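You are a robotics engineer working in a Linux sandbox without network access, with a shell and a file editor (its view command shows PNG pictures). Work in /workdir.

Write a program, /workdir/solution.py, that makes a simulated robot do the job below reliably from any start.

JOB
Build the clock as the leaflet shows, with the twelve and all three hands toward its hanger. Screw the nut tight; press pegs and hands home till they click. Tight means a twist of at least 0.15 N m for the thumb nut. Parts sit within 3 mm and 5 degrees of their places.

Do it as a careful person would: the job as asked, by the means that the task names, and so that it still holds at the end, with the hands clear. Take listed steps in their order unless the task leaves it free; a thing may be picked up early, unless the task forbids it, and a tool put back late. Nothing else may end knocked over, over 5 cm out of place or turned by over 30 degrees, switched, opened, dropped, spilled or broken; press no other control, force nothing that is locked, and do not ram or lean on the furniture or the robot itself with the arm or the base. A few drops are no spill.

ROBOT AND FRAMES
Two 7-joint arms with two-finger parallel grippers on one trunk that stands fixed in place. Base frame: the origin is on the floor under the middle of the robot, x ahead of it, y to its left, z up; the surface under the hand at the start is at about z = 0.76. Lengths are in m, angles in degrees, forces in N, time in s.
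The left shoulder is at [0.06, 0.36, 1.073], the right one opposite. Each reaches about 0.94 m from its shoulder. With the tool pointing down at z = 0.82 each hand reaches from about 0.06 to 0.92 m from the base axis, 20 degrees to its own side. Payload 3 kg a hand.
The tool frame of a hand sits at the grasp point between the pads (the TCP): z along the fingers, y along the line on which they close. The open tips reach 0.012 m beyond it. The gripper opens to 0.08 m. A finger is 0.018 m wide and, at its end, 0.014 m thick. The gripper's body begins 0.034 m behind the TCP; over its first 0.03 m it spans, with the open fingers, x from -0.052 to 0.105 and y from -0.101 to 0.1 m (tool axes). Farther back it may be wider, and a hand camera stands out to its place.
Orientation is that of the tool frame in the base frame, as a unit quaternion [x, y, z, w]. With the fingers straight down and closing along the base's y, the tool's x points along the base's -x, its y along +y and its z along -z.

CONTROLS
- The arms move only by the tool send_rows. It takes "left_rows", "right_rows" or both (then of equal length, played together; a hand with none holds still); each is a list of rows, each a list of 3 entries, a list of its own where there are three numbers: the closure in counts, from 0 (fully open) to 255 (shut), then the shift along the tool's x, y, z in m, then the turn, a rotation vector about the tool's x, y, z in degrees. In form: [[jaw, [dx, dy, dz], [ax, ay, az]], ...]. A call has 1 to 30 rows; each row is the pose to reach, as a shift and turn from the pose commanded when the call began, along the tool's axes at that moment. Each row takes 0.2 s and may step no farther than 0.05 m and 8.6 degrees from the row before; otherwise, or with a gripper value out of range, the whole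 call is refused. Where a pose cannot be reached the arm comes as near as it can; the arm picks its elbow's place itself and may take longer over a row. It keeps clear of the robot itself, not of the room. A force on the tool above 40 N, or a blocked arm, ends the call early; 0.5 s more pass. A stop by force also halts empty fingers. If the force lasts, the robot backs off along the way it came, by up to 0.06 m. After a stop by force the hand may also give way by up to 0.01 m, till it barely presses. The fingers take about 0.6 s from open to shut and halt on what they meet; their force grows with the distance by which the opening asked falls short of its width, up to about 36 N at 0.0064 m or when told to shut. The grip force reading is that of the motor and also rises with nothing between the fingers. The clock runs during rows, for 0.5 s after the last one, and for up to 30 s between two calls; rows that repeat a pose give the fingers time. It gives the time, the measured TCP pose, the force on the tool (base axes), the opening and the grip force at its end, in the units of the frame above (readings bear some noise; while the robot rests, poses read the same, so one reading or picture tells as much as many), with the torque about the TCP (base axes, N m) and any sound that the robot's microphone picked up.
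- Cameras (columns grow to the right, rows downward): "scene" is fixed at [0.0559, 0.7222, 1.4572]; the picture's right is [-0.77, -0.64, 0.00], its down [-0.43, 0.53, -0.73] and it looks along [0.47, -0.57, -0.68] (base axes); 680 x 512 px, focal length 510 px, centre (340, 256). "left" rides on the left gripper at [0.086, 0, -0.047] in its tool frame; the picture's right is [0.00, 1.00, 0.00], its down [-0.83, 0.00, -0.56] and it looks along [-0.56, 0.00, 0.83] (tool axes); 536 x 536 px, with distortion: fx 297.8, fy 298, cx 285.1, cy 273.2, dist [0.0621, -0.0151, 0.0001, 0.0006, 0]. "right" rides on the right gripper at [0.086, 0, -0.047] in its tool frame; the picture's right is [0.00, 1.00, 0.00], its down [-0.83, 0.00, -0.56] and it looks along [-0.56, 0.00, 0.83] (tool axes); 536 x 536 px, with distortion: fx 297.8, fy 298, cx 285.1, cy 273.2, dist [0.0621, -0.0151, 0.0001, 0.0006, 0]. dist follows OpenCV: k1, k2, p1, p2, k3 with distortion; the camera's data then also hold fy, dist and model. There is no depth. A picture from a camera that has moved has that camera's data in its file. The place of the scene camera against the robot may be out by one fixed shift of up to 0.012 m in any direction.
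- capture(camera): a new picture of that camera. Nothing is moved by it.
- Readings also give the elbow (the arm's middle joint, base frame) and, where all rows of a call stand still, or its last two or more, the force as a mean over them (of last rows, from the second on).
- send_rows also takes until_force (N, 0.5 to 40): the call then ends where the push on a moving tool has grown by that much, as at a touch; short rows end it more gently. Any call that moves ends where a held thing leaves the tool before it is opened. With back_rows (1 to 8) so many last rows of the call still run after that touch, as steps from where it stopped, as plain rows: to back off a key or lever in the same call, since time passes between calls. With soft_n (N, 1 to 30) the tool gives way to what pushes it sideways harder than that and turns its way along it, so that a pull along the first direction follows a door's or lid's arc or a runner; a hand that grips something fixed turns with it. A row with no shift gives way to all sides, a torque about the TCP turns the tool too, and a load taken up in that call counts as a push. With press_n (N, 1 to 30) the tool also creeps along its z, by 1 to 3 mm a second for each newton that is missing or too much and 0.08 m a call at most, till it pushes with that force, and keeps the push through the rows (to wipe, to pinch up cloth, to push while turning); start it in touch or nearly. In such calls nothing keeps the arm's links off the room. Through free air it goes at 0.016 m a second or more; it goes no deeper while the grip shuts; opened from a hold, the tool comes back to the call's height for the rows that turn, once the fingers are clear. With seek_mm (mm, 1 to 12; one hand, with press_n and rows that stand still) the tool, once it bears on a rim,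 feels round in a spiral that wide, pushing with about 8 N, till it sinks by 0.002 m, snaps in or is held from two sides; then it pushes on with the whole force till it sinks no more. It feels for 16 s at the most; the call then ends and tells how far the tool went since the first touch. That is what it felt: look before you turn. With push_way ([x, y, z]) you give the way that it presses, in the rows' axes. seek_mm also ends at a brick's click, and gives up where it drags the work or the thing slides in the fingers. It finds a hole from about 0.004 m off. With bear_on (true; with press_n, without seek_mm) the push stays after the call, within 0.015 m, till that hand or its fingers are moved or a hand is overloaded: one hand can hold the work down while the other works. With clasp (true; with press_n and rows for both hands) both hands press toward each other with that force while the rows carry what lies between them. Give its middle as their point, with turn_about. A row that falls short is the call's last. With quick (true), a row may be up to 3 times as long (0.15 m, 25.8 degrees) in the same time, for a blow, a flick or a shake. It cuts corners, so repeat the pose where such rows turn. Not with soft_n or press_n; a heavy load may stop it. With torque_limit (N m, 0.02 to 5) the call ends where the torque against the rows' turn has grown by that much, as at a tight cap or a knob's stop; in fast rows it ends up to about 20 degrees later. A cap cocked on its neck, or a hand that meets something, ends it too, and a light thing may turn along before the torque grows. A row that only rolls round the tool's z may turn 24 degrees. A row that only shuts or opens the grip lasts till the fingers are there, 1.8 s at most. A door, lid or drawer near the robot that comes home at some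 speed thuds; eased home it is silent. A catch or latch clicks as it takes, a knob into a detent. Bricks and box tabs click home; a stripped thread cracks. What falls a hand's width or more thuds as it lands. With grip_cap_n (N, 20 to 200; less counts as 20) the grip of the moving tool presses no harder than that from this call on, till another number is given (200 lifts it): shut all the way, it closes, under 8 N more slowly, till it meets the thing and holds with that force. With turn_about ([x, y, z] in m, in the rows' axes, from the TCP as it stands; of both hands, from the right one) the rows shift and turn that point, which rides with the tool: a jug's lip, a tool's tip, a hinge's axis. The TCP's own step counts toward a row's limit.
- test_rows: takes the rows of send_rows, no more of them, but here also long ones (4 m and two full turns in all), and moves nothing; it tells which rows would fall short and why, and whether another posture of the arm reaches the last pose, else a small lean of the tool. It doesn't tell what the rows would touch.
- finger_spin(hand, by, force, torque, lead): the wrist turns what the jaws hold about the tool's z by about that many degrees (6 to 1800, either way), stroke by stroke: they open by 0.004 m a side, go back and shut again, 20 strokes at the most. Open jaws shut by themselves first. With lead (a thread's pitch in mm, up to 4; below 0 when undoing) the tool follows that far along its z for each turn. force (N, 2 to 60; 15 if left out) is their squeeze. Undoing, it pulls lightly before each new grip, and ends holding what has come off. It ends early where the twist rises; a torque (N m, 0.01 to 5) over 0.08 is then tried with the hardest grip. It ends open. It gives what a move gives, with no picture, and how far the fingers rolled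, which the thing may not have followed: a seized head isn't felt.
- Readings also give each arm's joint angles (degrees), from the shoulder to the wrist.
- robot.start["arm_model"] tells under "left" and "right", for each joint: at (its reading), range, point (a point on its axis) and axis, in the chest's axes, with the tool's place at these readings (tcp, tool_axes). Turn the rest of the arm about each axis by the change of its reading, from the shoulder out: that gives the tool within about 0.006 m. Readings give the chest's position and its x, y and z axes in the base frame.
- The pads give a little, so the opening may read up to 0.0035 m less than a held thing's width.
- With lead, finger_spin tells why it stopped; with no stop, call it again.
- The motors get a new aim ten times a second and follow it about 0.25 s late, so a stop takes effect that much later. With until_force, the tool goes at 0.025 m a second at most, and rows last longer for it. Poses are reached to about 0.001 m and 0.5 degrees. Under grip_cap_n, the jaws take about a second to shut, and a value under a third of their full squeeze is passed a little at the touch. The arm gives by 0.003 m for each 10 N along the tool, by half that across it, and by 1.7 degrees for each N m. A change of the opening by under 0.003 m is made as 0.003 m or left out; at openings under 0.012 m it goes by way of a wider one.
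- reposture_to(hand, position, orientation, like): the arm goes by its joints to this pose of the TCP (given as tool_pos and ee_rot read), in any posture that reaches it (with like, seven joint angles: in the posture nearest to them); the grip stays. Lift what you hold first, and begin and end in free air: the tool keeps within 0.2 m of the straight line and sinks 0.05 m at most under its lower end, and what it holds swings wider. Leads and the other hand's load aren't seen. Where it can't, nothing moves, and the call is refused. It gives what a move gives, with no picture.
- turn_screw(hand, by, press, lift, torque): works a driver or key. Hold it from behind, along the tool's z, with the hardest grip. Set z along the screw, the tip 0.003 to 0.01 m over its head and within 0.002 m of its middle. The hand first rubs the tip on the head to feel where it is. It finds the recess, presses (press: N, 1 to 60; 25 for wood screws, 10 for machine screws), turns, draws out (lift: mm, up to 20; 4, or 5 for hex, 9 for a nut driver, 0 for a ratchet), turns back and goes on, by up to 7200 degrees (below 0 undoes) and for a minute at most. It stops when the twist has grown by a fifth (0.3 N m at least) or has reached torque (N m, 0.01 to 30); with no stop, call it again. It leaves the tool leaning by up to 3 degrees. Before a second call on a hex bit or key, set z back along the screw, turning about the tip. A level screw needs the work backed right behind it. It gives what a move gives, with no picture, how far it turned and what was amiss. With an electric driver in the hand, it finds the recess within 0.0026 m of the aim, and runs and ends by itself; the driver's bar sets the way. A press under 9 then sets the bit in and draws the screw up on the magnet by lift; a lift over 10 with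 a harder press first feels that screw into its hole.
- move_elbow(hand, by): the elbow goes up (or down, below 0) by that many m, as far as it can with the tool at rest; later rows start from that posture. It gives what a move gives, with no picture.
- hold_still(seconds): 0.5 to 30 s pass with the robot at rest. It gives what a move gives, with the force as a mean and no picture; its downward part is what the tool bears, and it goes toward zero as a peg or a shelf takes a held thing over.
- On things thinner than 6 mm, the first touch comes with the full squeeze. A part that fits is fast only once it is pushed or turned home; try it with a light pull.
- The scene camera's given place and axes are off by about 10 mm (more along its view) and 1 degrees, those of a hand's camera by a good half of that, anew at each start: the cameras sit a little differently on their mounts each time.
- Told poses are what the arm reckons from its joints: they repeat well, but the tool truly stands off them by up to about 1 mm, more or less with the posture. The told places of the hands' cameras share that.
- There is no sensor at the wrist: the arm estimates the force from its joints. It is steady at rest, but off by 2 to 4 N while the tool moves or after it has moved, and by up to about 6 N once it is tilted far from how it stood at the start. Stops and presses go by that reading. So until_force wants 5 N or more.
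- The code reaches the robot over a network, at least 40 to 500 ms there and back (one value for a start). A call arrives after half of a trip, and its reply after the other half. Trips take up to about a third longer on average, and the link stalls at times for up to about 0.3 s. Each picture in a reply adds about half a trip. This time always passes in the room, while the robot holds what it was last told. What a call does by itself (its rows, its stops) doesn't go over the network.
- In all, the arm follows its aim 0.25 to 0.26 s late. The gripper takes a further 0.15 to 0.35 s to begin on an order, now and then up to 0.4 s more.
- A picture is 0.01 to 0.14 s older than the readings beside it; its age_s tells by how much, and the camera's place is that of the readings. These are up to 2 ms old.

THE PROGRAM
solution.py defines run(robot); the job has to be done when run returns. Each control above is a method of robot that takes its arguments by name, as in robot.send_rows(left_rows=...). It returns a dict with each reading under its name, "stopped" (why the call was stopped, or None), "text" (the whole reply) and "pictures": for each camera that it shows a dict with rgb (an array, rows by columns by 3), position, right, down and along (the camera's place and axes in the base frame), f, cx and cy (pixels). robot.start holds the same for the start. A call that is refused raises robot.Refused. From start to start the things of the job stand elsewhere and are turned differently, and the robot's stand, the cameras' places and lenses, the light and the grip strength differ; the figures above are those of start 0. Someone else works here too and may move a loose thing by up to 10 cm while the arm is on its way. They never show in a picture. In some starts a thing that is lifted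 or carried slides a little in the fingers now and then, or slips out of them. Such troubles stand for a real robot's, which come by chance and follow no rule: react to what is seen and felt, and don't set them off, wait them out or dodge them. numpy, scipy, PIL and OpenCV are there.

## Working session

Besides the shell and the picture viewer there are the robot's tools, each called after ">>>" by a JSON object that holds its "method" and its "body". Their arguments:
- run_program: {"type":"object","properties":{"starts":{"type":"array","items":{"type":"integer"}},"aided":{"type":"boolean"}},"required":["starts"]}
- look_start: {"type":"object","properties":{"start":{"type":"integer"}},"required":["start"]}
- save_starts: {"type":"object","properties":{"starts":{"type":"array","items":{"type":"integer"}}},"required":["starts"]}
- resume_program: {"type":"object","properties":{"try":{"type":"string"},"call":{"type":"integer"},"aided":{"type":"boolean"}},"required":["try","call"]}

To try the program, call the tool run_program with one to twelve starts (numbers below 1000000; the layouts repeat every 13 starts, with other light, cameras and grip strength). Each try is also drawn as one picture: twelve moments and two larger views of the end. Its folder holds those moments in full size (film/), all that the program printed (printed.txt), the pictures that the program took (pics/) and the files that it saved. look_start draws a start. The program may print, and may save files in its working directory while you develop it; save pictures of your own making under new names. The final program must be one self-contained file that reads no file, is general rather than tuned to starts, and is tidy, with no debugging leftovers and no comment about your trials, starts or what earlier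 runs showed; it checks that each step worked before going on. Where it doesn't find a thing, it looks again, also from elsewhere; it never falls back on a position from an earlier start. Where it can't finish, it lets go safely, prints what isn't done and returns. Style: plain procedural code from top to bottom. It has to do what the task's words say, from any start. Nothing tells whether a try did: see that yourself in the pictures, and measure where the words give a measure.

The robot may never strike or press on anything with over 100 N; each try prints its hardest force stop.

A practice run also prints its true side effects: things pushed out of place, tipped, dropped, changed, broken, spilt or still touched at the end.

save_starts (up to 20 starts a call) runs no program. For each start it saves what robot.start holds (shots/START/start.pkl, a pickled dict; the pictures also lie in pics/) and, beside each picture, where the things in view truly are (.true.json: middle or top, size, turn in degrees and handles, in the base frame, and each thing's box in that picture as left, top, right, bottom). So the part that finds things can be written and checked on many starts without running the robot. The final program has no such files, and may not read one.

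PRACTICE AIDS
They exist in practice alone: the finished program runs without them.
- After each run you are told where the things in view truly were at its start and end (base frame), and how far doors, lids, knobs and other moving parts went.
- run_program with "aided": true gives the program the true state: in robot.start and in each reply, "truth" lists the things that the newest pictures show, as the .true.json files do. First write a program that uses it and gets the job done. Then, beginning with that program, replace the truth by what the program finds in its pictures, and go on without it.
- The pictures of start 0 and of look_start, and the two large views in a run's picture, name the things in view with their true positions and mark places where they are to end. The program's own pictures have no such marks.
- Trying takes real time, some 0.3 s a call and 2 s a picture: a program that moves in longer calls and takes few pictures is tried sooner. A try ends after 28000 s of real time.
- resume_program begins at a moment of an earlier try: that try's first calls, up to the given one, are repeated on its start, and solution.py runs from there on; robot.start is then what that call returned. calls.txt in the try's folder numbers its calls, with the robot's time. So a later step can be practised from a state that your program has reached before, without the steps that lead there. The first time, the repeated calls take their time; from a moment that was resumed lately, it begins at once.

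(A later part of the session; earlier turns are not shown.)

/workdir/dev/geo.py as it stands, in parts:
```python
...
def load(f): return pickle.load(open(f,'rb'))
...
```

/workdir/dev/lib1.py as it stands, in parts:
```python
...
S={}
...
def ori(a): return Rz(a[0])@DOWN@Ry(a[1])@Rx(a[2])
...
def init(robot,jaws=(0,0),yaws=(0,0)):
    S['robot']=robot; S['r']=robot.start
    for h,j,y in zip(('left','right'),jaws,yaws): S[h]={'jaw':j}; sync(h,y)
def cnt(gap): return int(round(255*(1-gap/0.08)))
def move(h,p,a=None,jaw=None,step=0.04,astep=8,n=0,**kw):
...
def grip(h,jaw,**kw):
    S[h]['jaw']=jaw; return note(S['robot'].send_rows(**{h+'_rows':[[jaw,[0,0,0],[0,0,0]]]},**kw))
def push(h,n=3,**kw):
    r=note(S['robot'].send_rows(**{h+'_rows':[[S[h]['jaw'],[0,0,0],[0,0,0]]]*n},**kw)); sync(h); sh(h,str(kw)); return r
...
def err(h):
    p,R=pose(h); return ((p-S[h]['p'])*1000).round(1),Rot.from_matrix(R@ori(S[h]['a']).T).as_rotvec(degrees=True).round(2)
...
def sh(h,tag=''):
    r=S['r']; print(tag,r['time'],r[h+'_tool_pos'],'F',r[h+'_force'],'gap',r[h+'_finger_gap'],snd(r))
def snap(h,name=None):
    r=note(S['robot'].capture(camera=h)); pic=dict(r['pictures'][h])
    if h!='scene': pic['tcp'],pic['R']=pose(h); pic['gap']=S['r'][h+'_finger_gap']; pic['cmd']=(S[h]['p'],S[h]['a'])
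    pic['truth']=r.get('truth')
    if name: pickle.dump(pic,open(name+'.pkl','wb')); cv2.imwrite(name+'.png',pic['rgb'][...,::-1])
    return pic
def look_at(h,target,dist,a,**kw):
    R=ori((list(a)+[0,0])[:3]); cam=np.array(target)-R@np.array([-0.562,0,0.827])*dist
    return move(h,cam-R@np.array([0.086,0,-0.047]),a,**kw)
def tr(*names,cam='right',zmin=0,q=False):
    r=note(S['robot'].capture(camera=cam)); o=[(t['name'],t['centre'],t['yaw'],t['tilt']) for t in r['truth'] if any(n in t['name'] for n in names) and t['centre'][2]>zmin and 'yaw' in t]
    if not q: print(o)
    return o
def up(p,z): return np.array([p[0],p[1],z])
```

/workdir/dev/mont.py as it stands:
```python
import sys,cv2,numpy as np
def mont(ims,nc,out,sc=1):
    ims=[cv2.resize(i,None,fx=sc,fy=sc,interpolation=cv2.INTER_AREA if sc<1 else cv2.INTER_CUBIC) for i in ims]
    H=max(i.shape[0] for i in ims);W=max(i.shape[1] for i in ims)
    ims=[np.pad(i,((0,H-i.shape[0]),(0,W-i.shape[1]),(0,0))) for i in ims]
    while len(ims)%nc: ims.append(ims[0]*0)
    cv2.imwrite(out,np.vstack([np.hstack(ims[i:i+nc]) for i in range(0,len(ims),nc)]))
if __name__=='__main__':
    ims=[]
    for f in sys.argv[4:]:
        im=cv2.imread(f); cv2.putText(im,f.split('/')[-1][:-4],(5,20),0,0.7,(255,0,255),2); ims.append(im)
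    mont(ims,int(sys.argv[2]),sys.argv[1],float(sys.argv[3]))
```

>>> {"method": "resume_program", "body": {"try": "013_start13", "call": 53, "aided": true}}

```text
start 13: the program ran to its end; ended at 330 s after 66 calls; force stops 0; side effects: clock peg11 on the floor; picture: runs/017_start13/film.png
truly, at the start (base frame, m): rubber washer middle [0.495, -0.27, 0.779], turned -90.0 degrees; clock dial middle [0.474, 0.387, 0.778], turned 38.0 degrees; brass washer middle [0.435, -0.27, 0.779], turned -90.0 degrees; thumb nut middle [0.525, -0.315, 0.773], turned -42.0 degrees; gold hour peg middle [0.273, 0.043, 0.776], turned 66.0 degrees; gold hour peg middle [0.64, -0.036, 0.767], turned 102.0 degrees; red hour peg middle [0.48, -0.103, 0.781], turned -90.0 degrees; gold hour peg middle [0.436, -0.147, 0.781], turned -90.0 degrees; gold hour peg middle [0.482, -0.363, 0.767], turned 45.0 degrees; red hour peg middle [0.414, -0.352, 0.767], turned 88.0 degrees; gold hour peg middle [0.48, -0.147, 0.781], turned -90.0 degrees; gold hour peg middle [0.436, -0.103, 0.781], turned -90.0 degrees; red hour peg middle [0.654, -0.159, 0.767], turned 81.0 degrees; gold hour peg middle [0.39, -0.228, 0.776], turned 107.0 degrees; gold hour peg middle [0.272, -0.12, 0.776], turned 137.0 degrees; red hour peg middle [0.551, -0.053, 0.776], turned -2.0 degrees
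truly, at the end (base frame, m): clock dial middle [0.422, 0.101, 0.807], turned -90.0 degrees; thumb nut middle [0.422, 0.1, 0.822], turned -64.0 degrees; gold hour peg middle [0.274, 0.046, 0.776], turned 67.0 degrees; gold hour peg middle [0.64, -0.036, 0.767], turned 102.0 degrees; red hour peg middle [0.48, -0.103, 0.781], turned -90.0 degrees; red hour peg middle [0.414, -0.352, 0.767], turned 88.0 degrees; gold hour peg middle [0.388, -0.224, 0.776], turned 111.0 degrees; red hour peg middle [0.554, -0.052, 0.776], turned 10.0 degrees; hour hand middle [0.443, 0.097, 0.832], turned -98.0 degrees; minute hand middle [0.458, 0.096, 0.84], turned -97.0 degrees; second hand middle [0.29, 0.454, 0.774], turned -17.0 degrees; clock case middle [0.441, 0.1, 0.81], turned -90.0 degrees; clock work board middle [0.435, 0.1, 0.777], turned -90.0 degrees; clock leaflet middle [0.733, 0.219, 0.893], turned -92.0 degrees; paint cup middle [0.72, 0.5, 0.79], turned -90.0 degrees; glue bowl middle [0.72, 0.615, 0.78], turned -90.0 degrees
grip 265.6 [0.2696, -0.0263, 0.7839] F [1.1, -1.1, 1.9] gap 0.0133 []
[('hour hand', [0.267, -0.047, 0.87], 179.0, 3)]
[('hour hand', [0.443, 0.097, 0.861], -99.0, 4)]
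(0, 0) [0.423  0.0997 0.8441] [-0.3, 0.0, 2.1] True []
[('hour hand', [0.443, 0.097, 0.834], -98.0, 3)]
{'press_n': 8} 278.5 [0.4227, 0.1, 0.8437] F [0.7, -0.8, 7.4] gap 0.0133 []
[('hour hand', [0.443, 0.097, 0.834], -98.0, 3)]
{'press_n': 14} 280.9 [0.4229, 0.0995, 0.8426] F [-0.1, -1.5, 12.3] gap 0.0133 ['heard: snap']
[('hour hand', [0.443, 0.097, 0.833], -98.0, 3)]
{'press_n': 22} 283.4 [0.423, 0.0997, 0.8425] F [-2.7, -3.6, 21.8] gap 0.0133 []
[('hour hand', [0.443, 0.097, 0.833], -98.0, 2)]
[('thumb nut', [0.422, 0.1, 0.822], -64.0, 0), ('hour hand', [0.443, 0.097, 0.832], -98.0, 0)]
grip 293.1 [0.3109, -0.1362, 0.7835] F [0.5, -0.2, 0.4] gap 0.0133 []
[('minute hand', [0.346, -0.143, 0.87], -104.0, 0)]
[('minute hand', [0.458, 0.096, 0.861], -95.0, 0)]
(0, 0) [0.4231 0.0987 0.8608] [1.4, 0.8, 0.4] True []
(-0.8, 0) [0.4218 0.1008 0.8608] [1.0, -0.4, 0.8] True []
(0, -0.8) [0.4217 0.0981 0.8607] [0.9, 0.3, 0.4] True []
(0.8, 0) [0.4229 0.0999 0.8607] [0.0, 0.3, 0.6] True []
(0, 0.8) [0.4228 0.1    0.8605] [0.8, 0.4, 0.5] True []
(-1.5, 0) [0.4211 0.0995 0.8606] [1.5, -0.6, 0.3] True []
(-1, -1) [0.4212 0.0987 0.8606] [1.0, -0.5, -0.3] True []
(1, -1) [0.4236 0.0987 0.8603] [0.7, -0.4, 0.0] True []
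(-1, 1) [0.4222 0.1001 0.8604] [1.2, -0.1, 0.1] True []
[('minute hand', [0.458, 0.096, 0.85], -96.0, 2)]
{'press_n': 8} 321.2 [0.4223, 0.1002, 0.8604] F [-0.7, -1.7, 7.1] gap 0.0133 []
[('minute hand', [0.458, 0.096, 0.85], -96.0, 2)]
{'press_n': 14} 323.6 [0.4221, 0.1005, 0.8582] F [0.3, -1.3, 11.4] gap 0.0133 []
[('minute hand', [0.458, 0.096, 0.851], -97.0, 1)]
{'press_n': 22} 326.1 [0.4223, 0.1002, 0.8486] F [-2.5, -2.7, 20.6] gap 0.0136 []
[('minute hand', [0.458, 0.096, 0.845], -97.0, 0)]
[('thumb nut', [0.422, 0.1, 0.822], -64.0, 0), ('minute hand', [0.458, 0.096, 0.84], -97.0, 6)]
```

```bash
cd /workdir; cat runs/017*/printed.txt | head -14; cd runs/017*; python ../../dev/mont.py /tmp/a.png 3 1 h3.png h4.png h5.png m3.png m4.png m5.png
```

```text
grip 265.6 [0.2696, -0.0263, 0.7839] F [1.1, -1.1, 1.9] gap 0.0133 []
[('hour hand', [0.267, -0.047, 0.87], 179.0, 3)]
[('hour hand', [0.443, 0.097, 0.861], -99.0, 4)]
(0, 0) [0.423  0.0997 0.8441] [-0.3, 0.0, 2.1] True []
[('hour hand', [0.443, 0.097, 0.834], -98.0, 3)]
{'press_n': 8} 278.5 [0.4227, 0.1, 0.8437] F [0.7, -0.8, 7.4] gap 0.0133 []
[('hour hand', [0.443, 0.097, 0.834], -98.0, 3)]
{'press_n': 14} 280.9 [0.4229, 0.0995, 0.8426] F [-0.1, -1.5, 12.3] gap 0.0133 ['heard: snap']
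[('hour hand', [0.443, 0.097, 0.833], -98.0, 3)]
{'press_n': 22} 283.4 [0.423, 0.0997, 0.8425] F [-2.7, -3.6, 21.8] gap 0.0133 []
[('hour hand', [0.443, 0.097, 0.833], -98.0, 2)]
[('thumb nut', [0.422, 0.1, 0.822], -64.0, 0), ('hour hand', [0.443, 0.097, 0.832], -98.0, 0)]
grip 293.1 [0.3109, -0.1362, 0.7835] F [0.5, -0.2, 0.4] gap 0.0133 []
[('minute hand', [0.346, -0.143, 0.87], -104.0, 0)]
```

View /tmp/a.png

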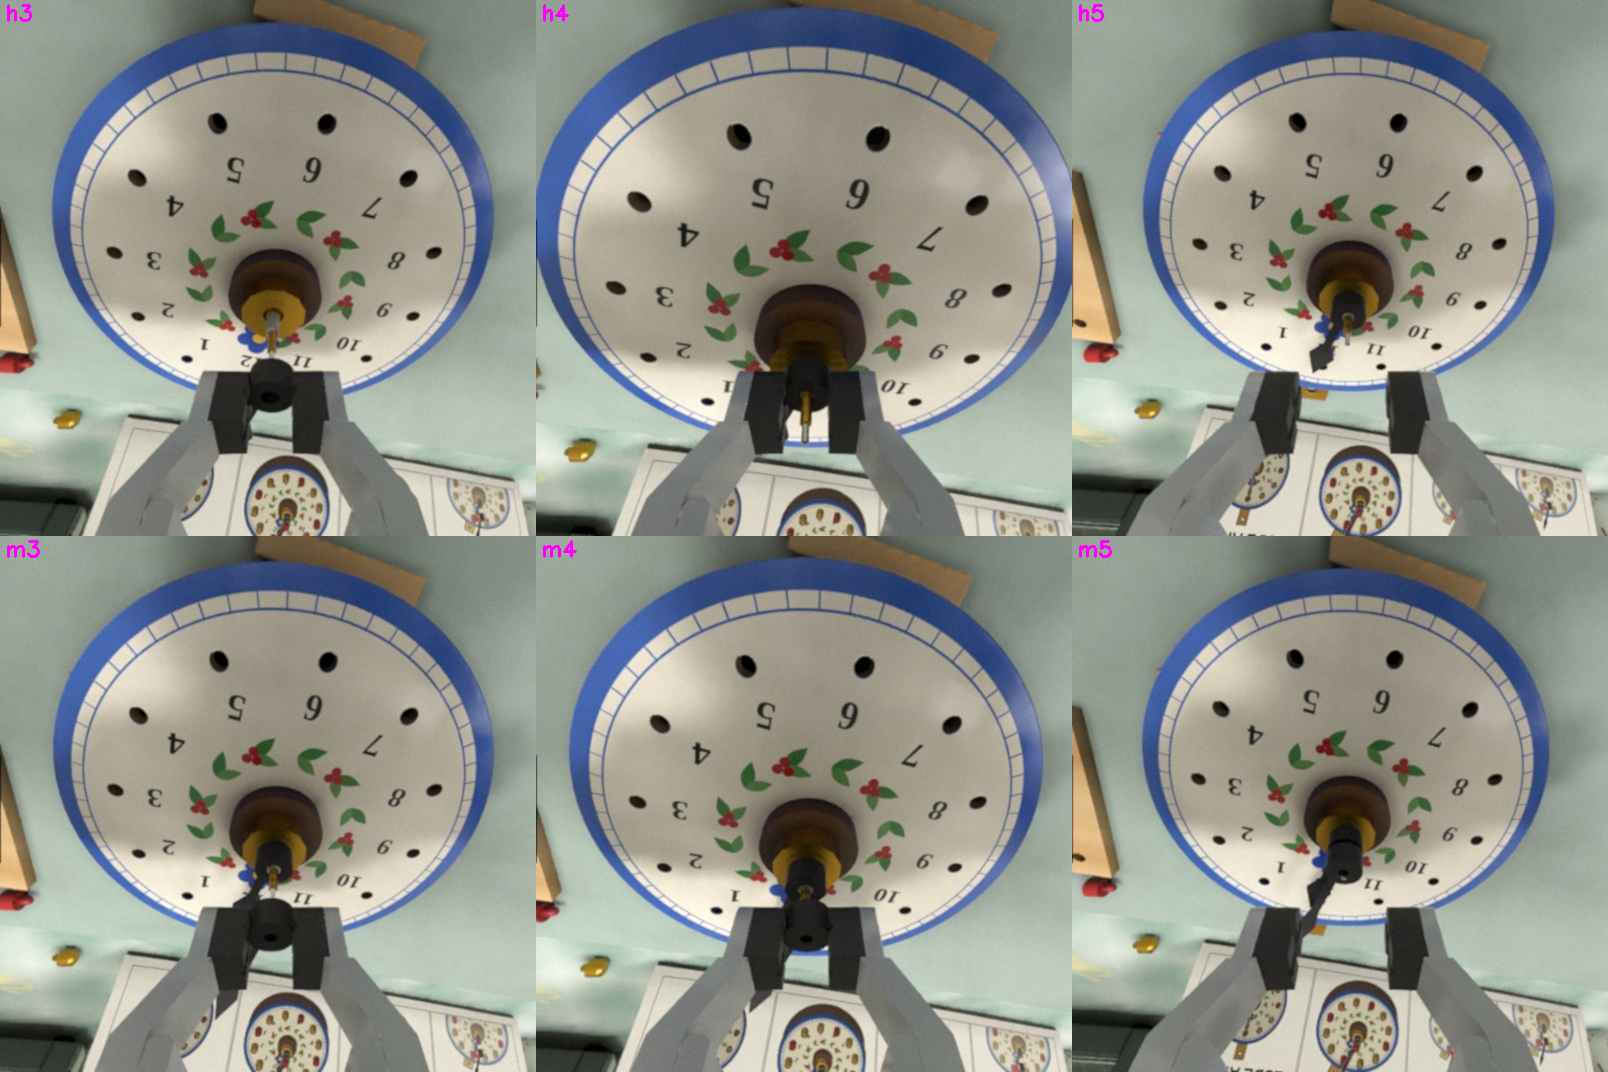

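```bash
cd /workdir; tail -3 runs/017*/calls.txt; cat > dev/e16.py <<'EOF'
def run(robot):
    init(robot,(cnt(.06),cnt(.028)))
    h='right'
    SH=np.array([0.4225,0.0998,0])
    move(h,up(SH,0.89),[0],jaw=cnt(0.006)); grip(h,cnt(0.006)); sh(h); move(h,up(SH,0.868)); move(h,up(SH,0.855),step=0.002,until_force=5); sh(h); tr('hand',zmin=.8)
    for f in (10,20): push(h,8,press_n=f); tr('hand',zmin=.8)
    move(h,up(SH,0.89)); tr('hand',zmin=.8)
    # peg
    P=np.array([0.388,-0.224,0]); look_at(h,up(P,0.776),0.13,[0,20]); snap(h,'peg0')
    P=np.array([0.554,-0.052,0]); look_at(h,up(P,0.776),0.13,[0,20]); snap(h,'peg1'); tr('peg')
    for hh,a,y in (('right',[90,-45],-0.2),('left',[-90,-45],-0.16)):
        R0=ori(S[hh]['a']); R=ori(a+[0]); print(R.round(2).tolist())
        r=robot.test_rows(**{hh+'_rows':[[0,(R0.T@(np.array([0.5,y,0.87])-S[hh]['p'])).tolist(),Rot.from_matrix(R0.T@R).as_rotvec(degrees=True).tolist()]]}); print(r['text'],[k for k in r if k!='text'])
EOF
cat dev/lib1.py dev/e16.py > solution.py
```

```text
117 329.2 s send_rows
118 329.3 s capture
119 329.5 s capture
```

>>> {"method": "resume_program", "body": {"try": "017_start13", "call": 117, "aided": true}}

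```text
start 13: the program ran to its end; ended at 347 s after 18 calls; force stops 0; side effects: clock peg11 on the floor; picture: runs/018_start13/film.png
truly, at the start (base frame, m): rubber washer middle [0.495, -0.27, 0.779], turned -90.0 degrees; clock dial middle [0.474, 0.387, 0.778], turned 38.0 degrees; brass washer middle [0.435, -0.27, 0.779], turned -90.0 degrees; thumb nut middle [0.525, -0.315, 0.773], turned -42.0 degrees; gold hour peg middle [0.273, 0.043, 0.776], turned 66.0 degrees; gold hour peg middle [0.64, -0.036, 0.767], turned 102.0 degrees; red hour peg middle [0.48, -0.103, 0.781], turned -90.0 degrees; gold hour peg middle [0.436, -0.147, 0.781], turned -90.0 degrees; gold hour peg middle [0.482, -0.363, 0.767], turned 45.0 degrees; red hour peg middle [0.414, -0.352, 0.767], turned 88.0 degrees; gold hour peg middle [0.48, -0.147, 0.781], turned -90.0 degrees; gold hour peg middle [0.436, -0.103, 0.781], turned -90.0 degrees; red hour peg middle [0.654, -0.159, 0.767], turned 81.0 degrees; gold hour peg middle [0.39, -0.228, 0.776], turned 107.0 degrees; gold hour peg middle [0.272, -0.12, 0.776], turned 137.0 degrees; red hour peg middle [0.551, -0.053, 0.776], turned -2.0 degrees
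truly, at the end (base frame, m): clock dial middle [0.422, 0.101, 0.807], turned -90.0 degrees; thumb nut middle [0.422, 0.101, 0.822], turned -64.0 degrees; gold hour peg middle [0.274, 0.046, 0.776], turned 67.0 degrees; red hour peg middle [0.48, -0.103, 0.781], turned -90.0 degrees; gold hour peg middle [0.436, -0.147, 0.781], turned -90.0 degrees; red hour peg middle [0.414, -0.352, 0.767], turned 88.0 degrees; gold hour peg middle [0.48, -0.147, 0.781], turned -90.0 degrees; gold hour peg middle [0.436, -0.103, 0.781], turned -90.0 degrees; red hour peg middle [0.654, -0.159, 0.767], turned 81.0 degrees; gold hour peg middle [0.388, -0.224, 0.776], turned 111.0 degrees; red hour peg middle [0.554, -0.052, 0.776], turned 10.0 degrees; hour hand middle [0.443, 0.098, 0.832], turned -98.0 degrees; minute hand middle [0.458, 0.097, 0.842], turned -96.0 degrees; second hand middle [0.29, 0.454, 0.774], turned -17.0 degrees; clock work board middle [0.435, 0.1, 0.777], turned -90.0 degrees; clock case middle [0.44, 0.1, 0.81], turned -90.0 degrees
truly, parts that move: drying box door turns from 0 (shut) to 110 (open) degrees: 0 at the start, 0 to 0 on the way, 0 at the end
 332.5 [0.4224, 0.0997, 0.8909] F [0.2, -0.2, -1.5] gap 0.0066 []
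 335.3 [0.4232, 0.1, 0.8597] F [1.0, -0.2, 1.2] gap 0.0066 ["stopped in row 7 (right hand): the force on the tool changed by as much as was asked; the commanded pose now lies on the row's line, as far along as the tool got"]
[('hour hand', [0.443, 0.098, 0.832], -98.0, 0), ('minute hand', [0.458, 0.097, 0.843], -96.0, 0)]
{'press_n': 10} 337.8 [0.4234, 0.1001, 0.8594] F [-0.9, -2.5, 10.2] gap 0.0066 []
[('hour hand', [0.443, 0.098, 0.832], -98.0, 0), ('minute hand', [0.458, 0.097, 0.843], -96.0, 0)]
{'press_n': 20} 340.2 [0.4231, 0.0997, 0.8583] F [-3.2, -4.4, 18.2] gap 0.0066 ['heard: snap']
[('hour hand', [0.443, 0.098, 0.832], -98.0, 0), ('minute hand', [0.458, 0.097, 0.842], -96.0, 0)]
[('hour hand', [0.443, 0.098, 0.832], -98.0, 0), ('minute hand', [0.458, 0.097, 0.842], -96.0, 0)]
[('gold hour peg', [0.274, 0.046, 0.776], 67.0, 90), ('red hour peg', [0.48, -0.103, 0.781], -90.0, 0), ('red hour peg', [0.414, -0.352, 0.767], 88.0, 90), ('gold hour peg', [0.48, -0.147, 0.781], -90.0, 0), ('red hour peg', [0.654, -0.159, 0.767], 81.0, 90), ('red hour peg', [0.554, -0.052, 0.776], 10.0, 90)]
[[-0.0, -1.0, 0.0], [-0.71, 0.0, 0.71], [-0.71, 0.0, -0.71]]
every row is in reach ['stopped', 'every row is in reach', 'truth', 'pictures']
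[[-0.0, 1.0, 0.0], [0.71, 0.0, -0.71], [-0.71, 0.0, -0.71]]
left hand would fall short: row 1 (row 1: the arm would meet the other arm; short by 0.157 m and 26.0 degrees; no clear posture reaches the last pose from here; it does with the tool turned by [0.0, -11.0, 11.0] degrees about the base axes) ['stopped', 'left hand would fall short', 'truth', 'pictures']
```

```bash
cd /workdir; cat runs/018*/printed.txt | head -9; cd runs/018*; python ../../dev/mont.py /tmp/a.png 2 1.2 peg0.png peg1.png
```

```text
 332.5 [0.4224, 0.0997, 0.8909] F [0.2, -0.2, -1.5] gap 0.0066 []
 335.3 [0.4232, 0.1, 0.8597] F [1.0, -0.2, 1.2] gap 0.0066 ["stopped in row 7 (right hand): the force on the tool changed by as much as was asked; the commanded pose now lies on the row's line, as far along as the tool got"]
[('hour hand', [0.443, 0.098, 0.832], -98.0, 0), ('minute hand', [0.458, 0.097, 0.843], -96.0, 0)]
{'press_n': 10} 337.8 [0.4234, 0.1001, 0.8594] F [-0.9, -2.5, 10.2] gap 0.0066 []
[('hour hand', [0.443, 0.098, 0.832], -98.0, 0), ('minute hand', [0.458, 0.097, 0.843], -96.0, 0)]
{'press_n': 20} 340.2 [0.4231, 0.0997, 0.8583] F [-3.2, -4.4, 18.2] gap 0.0066 ['heard: snap']
[('hour hand', [0.443, 0.098, 0.832], -98.0, 0), ('minute hand', [0.458, 0.097, 0.842], -96.0, 0)]
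[('hour hand', [0.443, 0.098, 0.832], -98.0, 0), ('minute hand', [0.458, 0.097, 0.842], -96.0, 0)]
[('gold hour peg', [0.274, 0.046, 0.776], 67.0, 90), ('red hour peg', [0.48, -0.103, 0.781], -90.0, 0), ('red hour peg', [0.414, -0.352, 0.767], 88.0, 90), ('gold hour peg', [0.48, -0.147, 0.781], -90.0, 0), ('red hour peg', [0.654, -0.159, 0.767], 81.0, 90), ('red hour peg', [0.554, -0.052, 0.776], 10.0, 90)]
```

View /tmp/a.png

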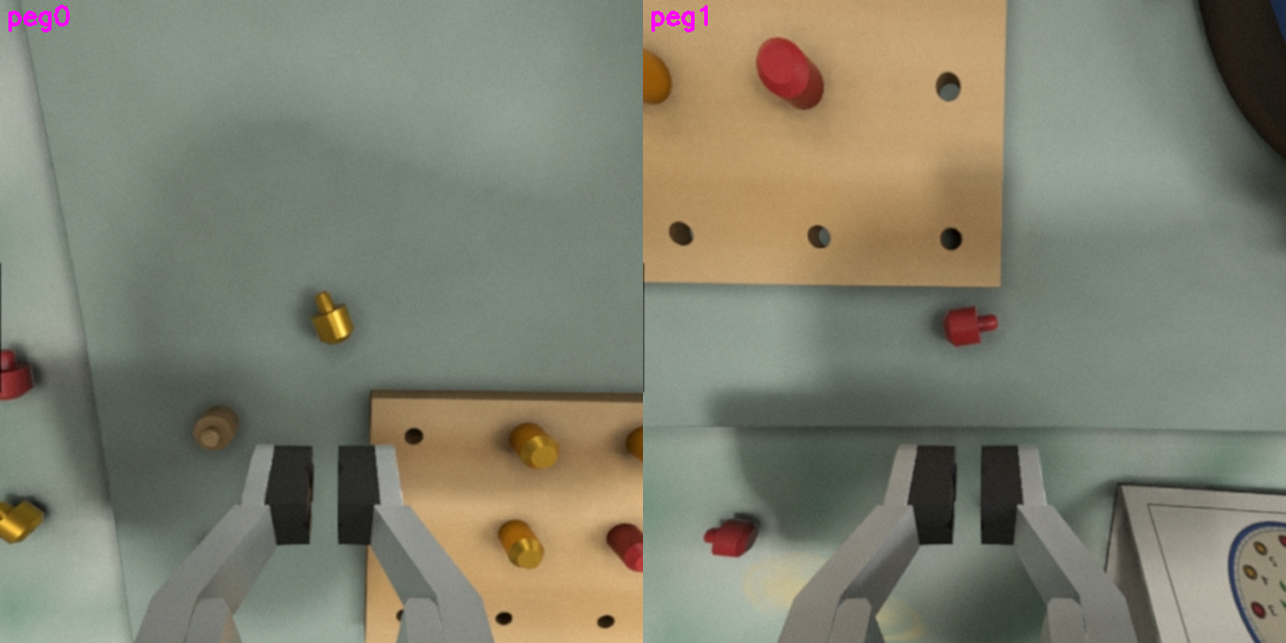

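```bash
cd /workdir; cat > dev/e17.py <<'EOF'
def run(robot):
    init(robot,(cnt(.06),cnt(.028)))
    SH=np.array([0.4228,0.1005,0])
    g,r='right','left'
    for k,(P,d,z0,hole) in enumerate([([0.554,-0.052],100,0.769,0),([0.388,-0.224],201,0.769,30)]):
        u=np.array([np.cos(np.radians(d)),np.sin(np.radians(d)),0]); T=up(P,0)+0.0125*u; yaw=(d+180+100)%360-100
        move(g,up(T,0.87),[yaw],jaw=cnt(0.014)); move(g,up(T,0.80)); snap(g,f'a{k}'); move(g,up(T,z0+0.0135)); grip(g,255); sh(g,'grip')
        move(g,up(T,0.86)); snap(g,f'b{k}')
        H=np.array([0.52,-0.16,0.865])
        move(g,H,[90,-45]); sh(g,'H'); print(S['r'][g+'_joint angles'])
        Rg=ori([90,-45,0]); Q=H+Rg@[-0.025,0,0.0065]; ax=Rg[:,0]
        move(r,[0.5,0.15,0.98],[-90,-45],jaw=cnt(0.028)); move(r,Q-ax*0.09); sh(r,'pre'); move(r,Q-ax*0.03); snap(r,f'c{k}'); snap(g,f'd{k}')
        move(r,Q,step=0.01); sh(r,'at'); print(err(r),S['r'][r+'_joint angles']); snap(r,f'e{k}'); snap('scene',f's{k}')
        grip(r,255); sh(r,'took'); sh(g); grip(g,cnt(0.02)); sh(r); move(r,Q-ax*0.06); snap(r,f'f{k}'); tr('peg',cam=r,zmin=0.8)
        move(g,[0.5,-0.3,0.95],[0])
        Q=SH+0.072*np.array([np.cos(np.radians(hole)),-np.sin(np.radians(hole)),0])
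        move(r,up(Q,0.90),[-90,0]); move(r,up(Q,0.835)); sh(r); tr('peg',cam=r,zmin=0.8); snap(r,f'g{k}')
        move(r,up(Q,0.818),step=0.002,until_force=5); sh(r,'touch'); push(r,press_n=14,seek_mm=3)
        grip(r,cnt(0.028)); move(r,up(Q,0.90)); tr('peg',cam=r,zmin=0.8); move(r,[0.45,0.3,0.98])
EOF
cat dev/lib1.py dev/e17.py > solution.py
```

```text
(no output)
```

>>> {"method": "resume_program", "body": {"try": "013_start13", "call": 53, "aided": true}}

```text
start 13: the program ran to its end; ended at 365 s after 65 calls; force stops 2, the hardest at 42 N; side effects: clock peg11 on the floor; pressed on wallx+ with the arm or base; picture: runs/019_start13/film.png
truly, at the start (base frame, m): rubber washer middle [0.495, -0.27, 0.779], turned -90.0 degrees; clock dial middle [0.474, 0.387, 0.778], turned 38.0 degrees; brass washer middle [0.435, -0.27, 0.779], turned -90.0 degrees; thumb nut middle [0.525, -0.315, 0.773], turned -42.0 degrees; gold hour peg middle [0.273, 0.043, 0.776], turned 66.0 degrees; gold hour peg middle [0.64, -0.036, 0.767], turned 102.0 degrees; red hour peg middle [0.48, -0.103, 0.781], turned -90.0 degrees; gold hour peg middle [0.436, -0.147, 0.781], turned -90.0 degrees; gold hour peg middle [0.482, -0.363, 0.767], turned 45.0 degrees; red hour peg middle [0.414, -0.352, 0.767], turned 88.0 degrees; gold hour peg middle [0.48, -0.147, 0.781], turned -90.0 degrees; gold hour peg middle [0.436, -0.103, 0.781], turned -90.0 degrees; red hour peg middle [0.654, -0.159, 0.767], turned 81.0 degrees; gold hour peg middle [0.39, -0.228, 0.776], turned 107.0 degrees; gold hour peg middle [0.272, -0.12, 0.776], turned 137.0 degrees; red hour peg middle [0.551, -0.053, 0.776], turned -2.0 degrees
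truly, at the end (base frame, m): clock dial middle [0.422, 0.101, 0.807], turned -90.0 degrees; thumb nut middle [0.421, 0.1, 0.822], turned -64.0 degrees; gold hour peg middle [0.274, 0.046, 0.776], turned 67.0 degrees; gold hour peg middle [0.64, -0.036, 0.767], turned 102.0 degrees; red hour peg middle [0.48, -0.103, 0.781], turned -90.0 degrees; gold hour peg middle [0.436, -0.147, 0.781], turned -90.0 degrees; gold hour peg middle [0.482, -0.363, 0.767], turned 45.0 degrees; red hour peg middle [0.414, -0.352, 0.767], turned 88.0 degrees; gold hour peg middle [0.48, -0.147, 0.781], turned -90.0 degrees; gold hour peg middle [0.436, -0.103, 0.781], turned -90.0 degrees; red hour peg middle [0.654, -0.159, 0.767], turned 81.0 degrees; gold hour peg middle [0.388, -0.224, 0.776], turned 111.0 degrees; red hour peg middle [0.548, -0.055, 0.776], turned -164.0 degrees; hour hand middle [0.262, -0.049, 0.767], turned 91.0 degrees; minute hand middle [0.347, -0.141, 0.773], turned -99.0 degrees; second hand middle [0.29, 0.454, 0.774], turned -17.0 degrees
truly, parts that move: drying box door turns from 0 (shut) to 110 (open) degrees: 0 at the start, 0 to 0 on the way, 0 at the end
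nd): the force on the tool changed by as much as was asked; the commanded pose now lies on the row's line, as far along as the tool got"]
{'press_n': 14, 'seek_mm': 3} 302.1 [0.4969, 0.1, 0.8185] F [-1.2, -0.4, 1.0] gap 0.0095 ['the left tool went since the first touch: [0.0023, -0.0001, 0.0001]', 'the right forearm leant on something, up to 8 N', 'hardest press of base, trunk or arm so far: 150 N', 'stopped in row 3 (left hand): the force on the tool passed its limit at 40 N (the readings are from after the stop); the commanded pose is now the measured one']
[]
grip 310.8 [0.5038, -0.1155, 0.8741] F [0.2, -1.1, -1.2] gap 0.0 ['hardest press of base, trunk or arm so far: 150 N']
H 313.8 [0.5049, -0.1263, 0.8724] F [0.1, -1.4, -1.6] gap 0.0 ['the right forearm leant on something, up to 41 N', 'hardest press of base, trunk or arm so far: 150 N', 'stopped in row 2 (right hand): the arm was blocked (forearm on something outside); the commanded pose is now the measured one']
[-27.2, 42.9, 36.6, 115.0, -138.2, -31.9, 51.1]
pre 319.0 [0.5209, -0.0736, 0.9408] F [-0.9, 0.6, 0.9] gap 0.028 ['hardest press of base, trunk or arm so far: 150 N']
at 321.7 [0.5218, -0.1299, 0.8877] F [-4.5, 24.7, 23.9] gap 0.0287 ['hardest press of base, trunk or arm so far: 150 N']
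(array([0., 0., 0.]), array([ 0.01,  0.17, -0.11])) [161.3, -62.6, -118.5, 115.1, -47.2, 10.9, -29.8]
took 327.8 [0.52, -0.1302, 0.8879] F [-10.3, 25.6, 25.8] gap 0.0203 ['the right forearm leant on something, up to 8 N', 'hardest press of base, trunk or arm so far: 150 N']
 327.8 [0.5095, -0.1364, 0.8644] F [8.0, -23.9, -25.3] gap 0.0 ['the right forearm leant on something, up to 8 N', 'hardest press of base, trunk or arm so far: 150 N']
 329.8 [0.5286, -0.125, 0.8849] F [7.8, 19.7, 16.0] gap 0.0105 ['the right forearm leant on something, up to 133 N', 'hardest press of base, trunk or arm so far: 150 N']
[]
 339.1 [0.4855, 0.0651, 0.8349] F [1.0, -1.2, 0.8] gap 0.0 ['hardest press of base, trunk or arm so far: 150 N']
[]
touch 342.3 [0.4856, 0.0646, 0.8182] F [0.8, -1.4, 0.8] gap 0.0 ['hardest press of base, trunk or arm so far: 150 N', "stopped in row 9 (left hand): the force on the tool changed by as much as was asked; the commanded pose now lies on the row's line, as far along as the tool got"]
{'press_n': 14, 'seek_mm': 3} 359.3 [0.4822, 0.0636, 0.8183] F [4.0, -3.2, 6.1] gap 0.0 ['the left tool went since the first touch: [-0.0036, -0.001, 0.0]', 'hardest press of base, trunk or arm so far: 150 N']
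[]
```

```bash
cd /workdir; cat runs/019*/printed.txt | head -16; cd runs/019*; python ../../dev/mont.py /tmp/a.png 4 0.75 a0.png b0.png c0.png d0.png e0.png f0.png g0.png s0.png
```

```text
grip 264.2 [0.5517, -0.038, 0.7899] F [-5.8, -0.1, 17.8] gap 0.0 []
H 272.9 [0.5136, -0.1257, 0.8725] F [-0.9, -1.4, 0.1] gap 0.0 ['the right forearm leant on something, up to 155 N', 'hardest press of base, trunk or arm so far: 150 N', 'stopped in row 2 (right hand): the arm was blocked; the commanded pose is now the measured one']
[-27.7, 44.0, 38.6, 112.5, -143.4, -31.1, 61.1]
pre 278.1 [0.5201, -0.0741, 0.9415] F [-1.3, 1.9, 2.3] gap 0.0283 ['hardest press of base, trunk or arm so far: 150 N']
at 283.6 [0.5228, -0.1251, 0.8924] F [-1.4, 5.5, 4.2] gap 0.0283 ['the right forearm leant on something, up to 93 N', 'hardest press of base, trunk or arm so far: 150 N', 'stopped in row 3 (left hand): the force on the tool passed its limit at 42 N (the readings are from after the stop) (hand on the other arm); the commanded pose is now the']
(array([0., 0., 0.]), array([-0., -0., -0.])) [160.9, -61.4, -118.7, 116.3, -43.3, 9.3, -33.2]
took 285.8 [0.5271, -0.1172, 0.895] F [-2.2, 17.9, 10.0] gap 0.0 ['the right forearm leant on something, up to 101 N', 'hardest press of base, trunk or arm so far: 150 N', 'stopped in row 1 (right hand): the arm was blocked (hand on the other arm); the commanded pose is now the measured one']
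 285.8 [0.5101, -0.1248, 0.8693] F [0.1, -18.3, -12.1] gap 0.0 ['the right forearm leant on something, up to 101 N', 'hardest press of base, trunk or arm so far: 150 N', 'stopped in row 1 (right hand): the arm was blocked (hand on the other arm); the commanded pose is now the measured one']
 289.5 [0.5313, -0.1088, 0.9015] F [4.4, 9.3, 6.2] gap 0.0 ['the right forearm leant on something, up to 147 N', 'hardest press of base, trunk or arm so far: 150 N', 'stopped in row 1 (right hand): the arm was blocked (hand on the other arm); the commanded pose is now the measured one']
[]
 295.0 [0.4952, 0.1, 0.8343] F [-2.4, 0.1, -0.3] gap 0.0 ['the right forearm leant on something, up to 11 N', 'hardest press of base, trunk or arm so far: 150 N']
[]
touch 298.2 [0.4946, 0.1001, 0.8183] F [1.8, -0.3, 2.6] gap 0.0 ['the right forearm leant on something, up to 12 N', 'hardest press of base, trunk or arm so far: 150 N', "stopped in row 9 (left hand): the force on the tool changed by as much as was asked; the commanded pose now lies on the row's line, as far along as the tool got"]
{'press_n': 14, 'seek_mm': 3} 302.1 [0.4969, 0.1, 0.8185] F [-1.2, -0.4, 1.0] gap 0.0095 ['the left tool went since the first touch: [0.0023, -0.0001, 0.0001]', 'the right forearm leant on something, up to 8 N', 'hardest press of base, trunk or arm so far: 150 N', 'stopped in row 3 (left hand): the force on the tool passed its limit at 40 N (the readings are from after the stop); the commanded pose is now the measured one']
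[]
grip 310.8 [0.5038, -0.1155, 0.8741] F [0.2, -1.1, -1.2] gap 0.0 ['hardest press of base, trunk or arm so far: 150 N']
```

View /tmp/a.png

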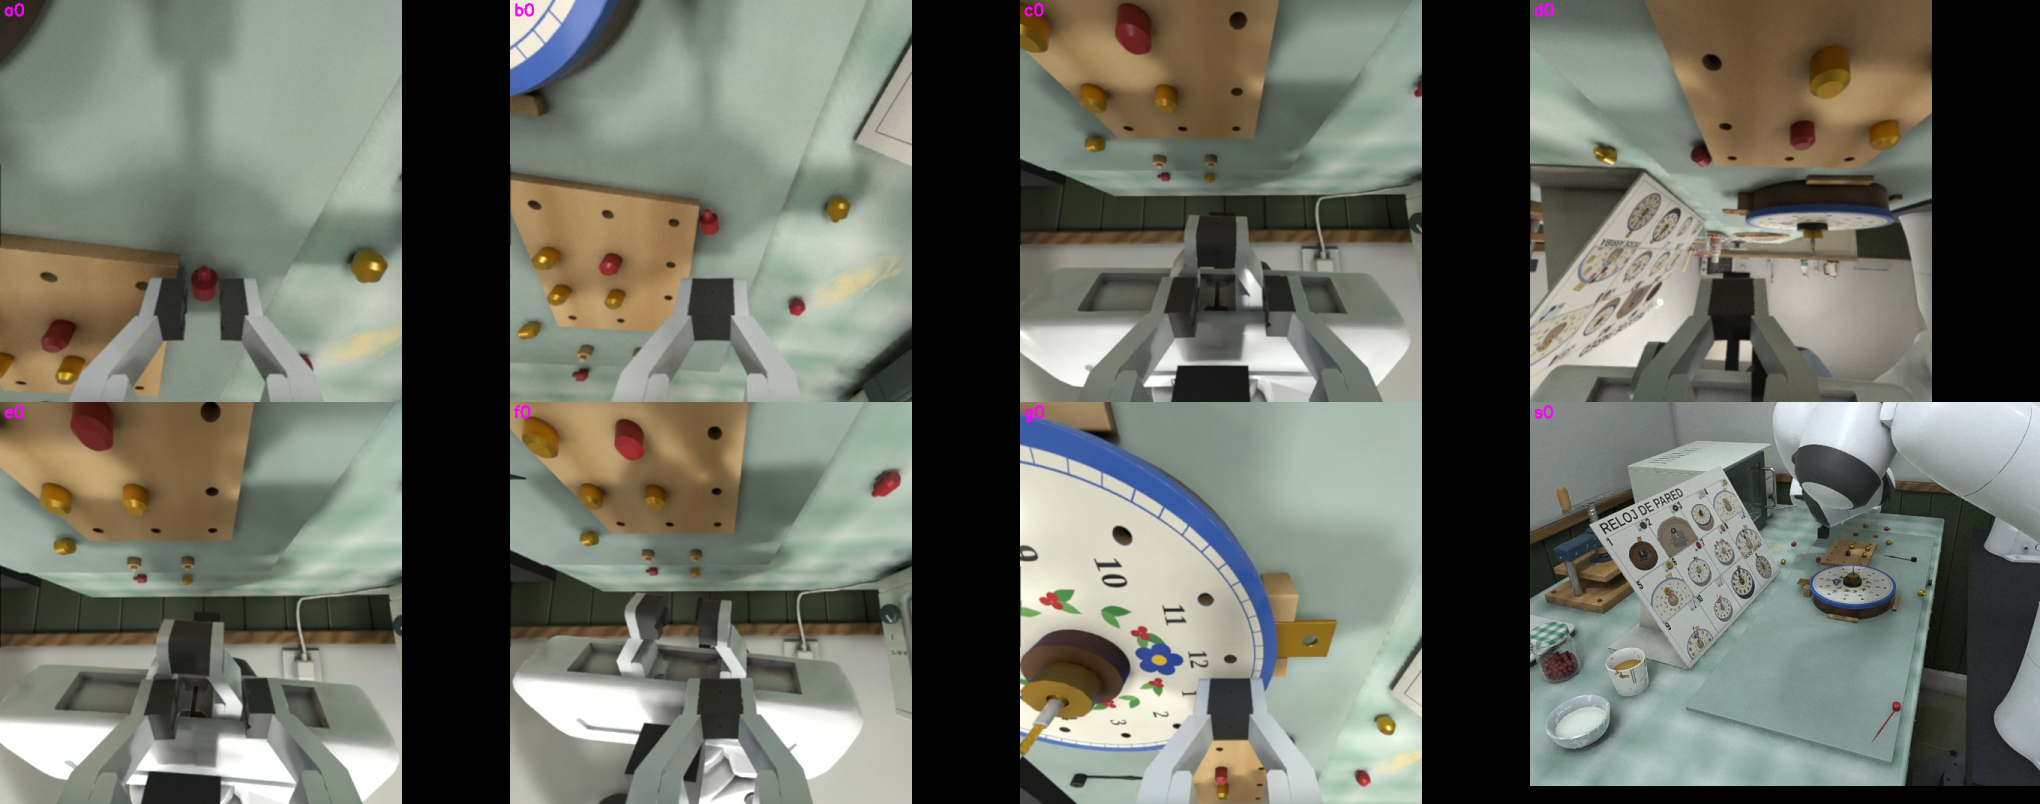

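```bash
cd /workdir; cat > dev/kin.py <<'EOF'
import numpy as np,pickle
from scipy.spatial.transform import Rotation as Rot
st=pickle.load(open('/workdir/shots/0/start.pkl','rb'))
M=st['arm_model']; CH=np.array([0,0,1.0732])
def fk(h,q):
    m=M[h]; R=np.eye(3); t=np.zeros(3); P=[];A=[]
    for j,a in zip(m['joints'],q):
        p=R@np.array(j['point'])+t; w=R@np.array(j['axis']); w=w/np.linalg.norm(w); P.append(p+CH); A.append(w)
        Q=Rot.from_rotvec(w*np.radians(a-j['at'])).as_matrix(); R=Q@R; t=Q@(t-p)+p
    return R@np.array(m['tcp'])+t+CH,R@np.array(m['tool_axes']).T,np.array(P),np.array(A)
if __name__=='__main__':
    print(M['right']); print([k for k in st])
    np.set_printoptions(precision=3,suppress=True)
    p,R,P,A=fk('right',[0,0,0,90,0,90,0]); print(p,R,P,A,sep='\n')
    print(fk('right',[-27.7, 44.0, 38.6, 112.5, -143.4, -31.1, 61.1])[:3])
EOF
python dev/kin.py
```

```text
{'at': [-4.56, -4.24, 0.92, 131.55, 0.12, 52.67, -3.8], 'range': [[-164.0, 164.0], [-99.0, 99.0], [-164.0, 164.0], [6.0, 174.0], [-164.0, 164.0], [-33.0, 179.0], [-209.0, 119.0]], 'point': [[0.06, -0.36, 0.0], [0.06, -0.36, 0.0], [0.0367, -0.3581, 0.3151], [0.1188, -0.3634, 0.3212], [0.4735, -0.3861, 0.1541], [0.4735, -0.3861, 0.1541], [0.5614, -0.3918, 0.0472]], 'axis': [[0.0, 0.0, 1.0], [0.0794, 0.9968, 0.0], [-0.0737, 0.0059, 0.9973], [0.0635, 0.998, -0.0012], [0.7937, -0.0512, -0.6061], [0.0648, 0.9979, 0.0005], [0.0005, 0.0004, -1.0]], 'slides': [False, False, False, False, False, False, False], 'tcp': [0.5614, -0.3917, -0.0528], 'tool_axes': [[-1.0, -0.0016, -0.0005], [-0.0016, 1.0, 0.0004], [0.0005, 0.0004, -1.0]]}
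['stopped', 'text', 'time', 'left_tool_pos', 'left_ee_rot', 'left_force', 'left_ft_torque', 'left_finger_gap', 'left_grasp_force', 'left_joint angles', 'left_elbow', 'right_tool_pos', 'right_ee_rot', 'right_force', 'right_ft_torque', 'right_finger_gap', 'right_grasp_force', 'right_joint angles', 'right_elbow', 'chest position', 'chest axes', 'pictures', 'arm_model']Traceback (most recent call last):
  File "/workdir/dev/kin.py", line 14, in <module>
    p,R,P,A=fk('right',[0,0,0,90,0,90,0]); print(p,R,P,A,sep='\n')
            ~~^^^^^^^^^^^^^^^^^^^^^^^^^^^
  File "/workdir/dev/kin.py", line 7, in fk
    for j,a in zip(m['joints'],q):
                   ~^^^^^^^^^^
KeyError: 'joints'
```

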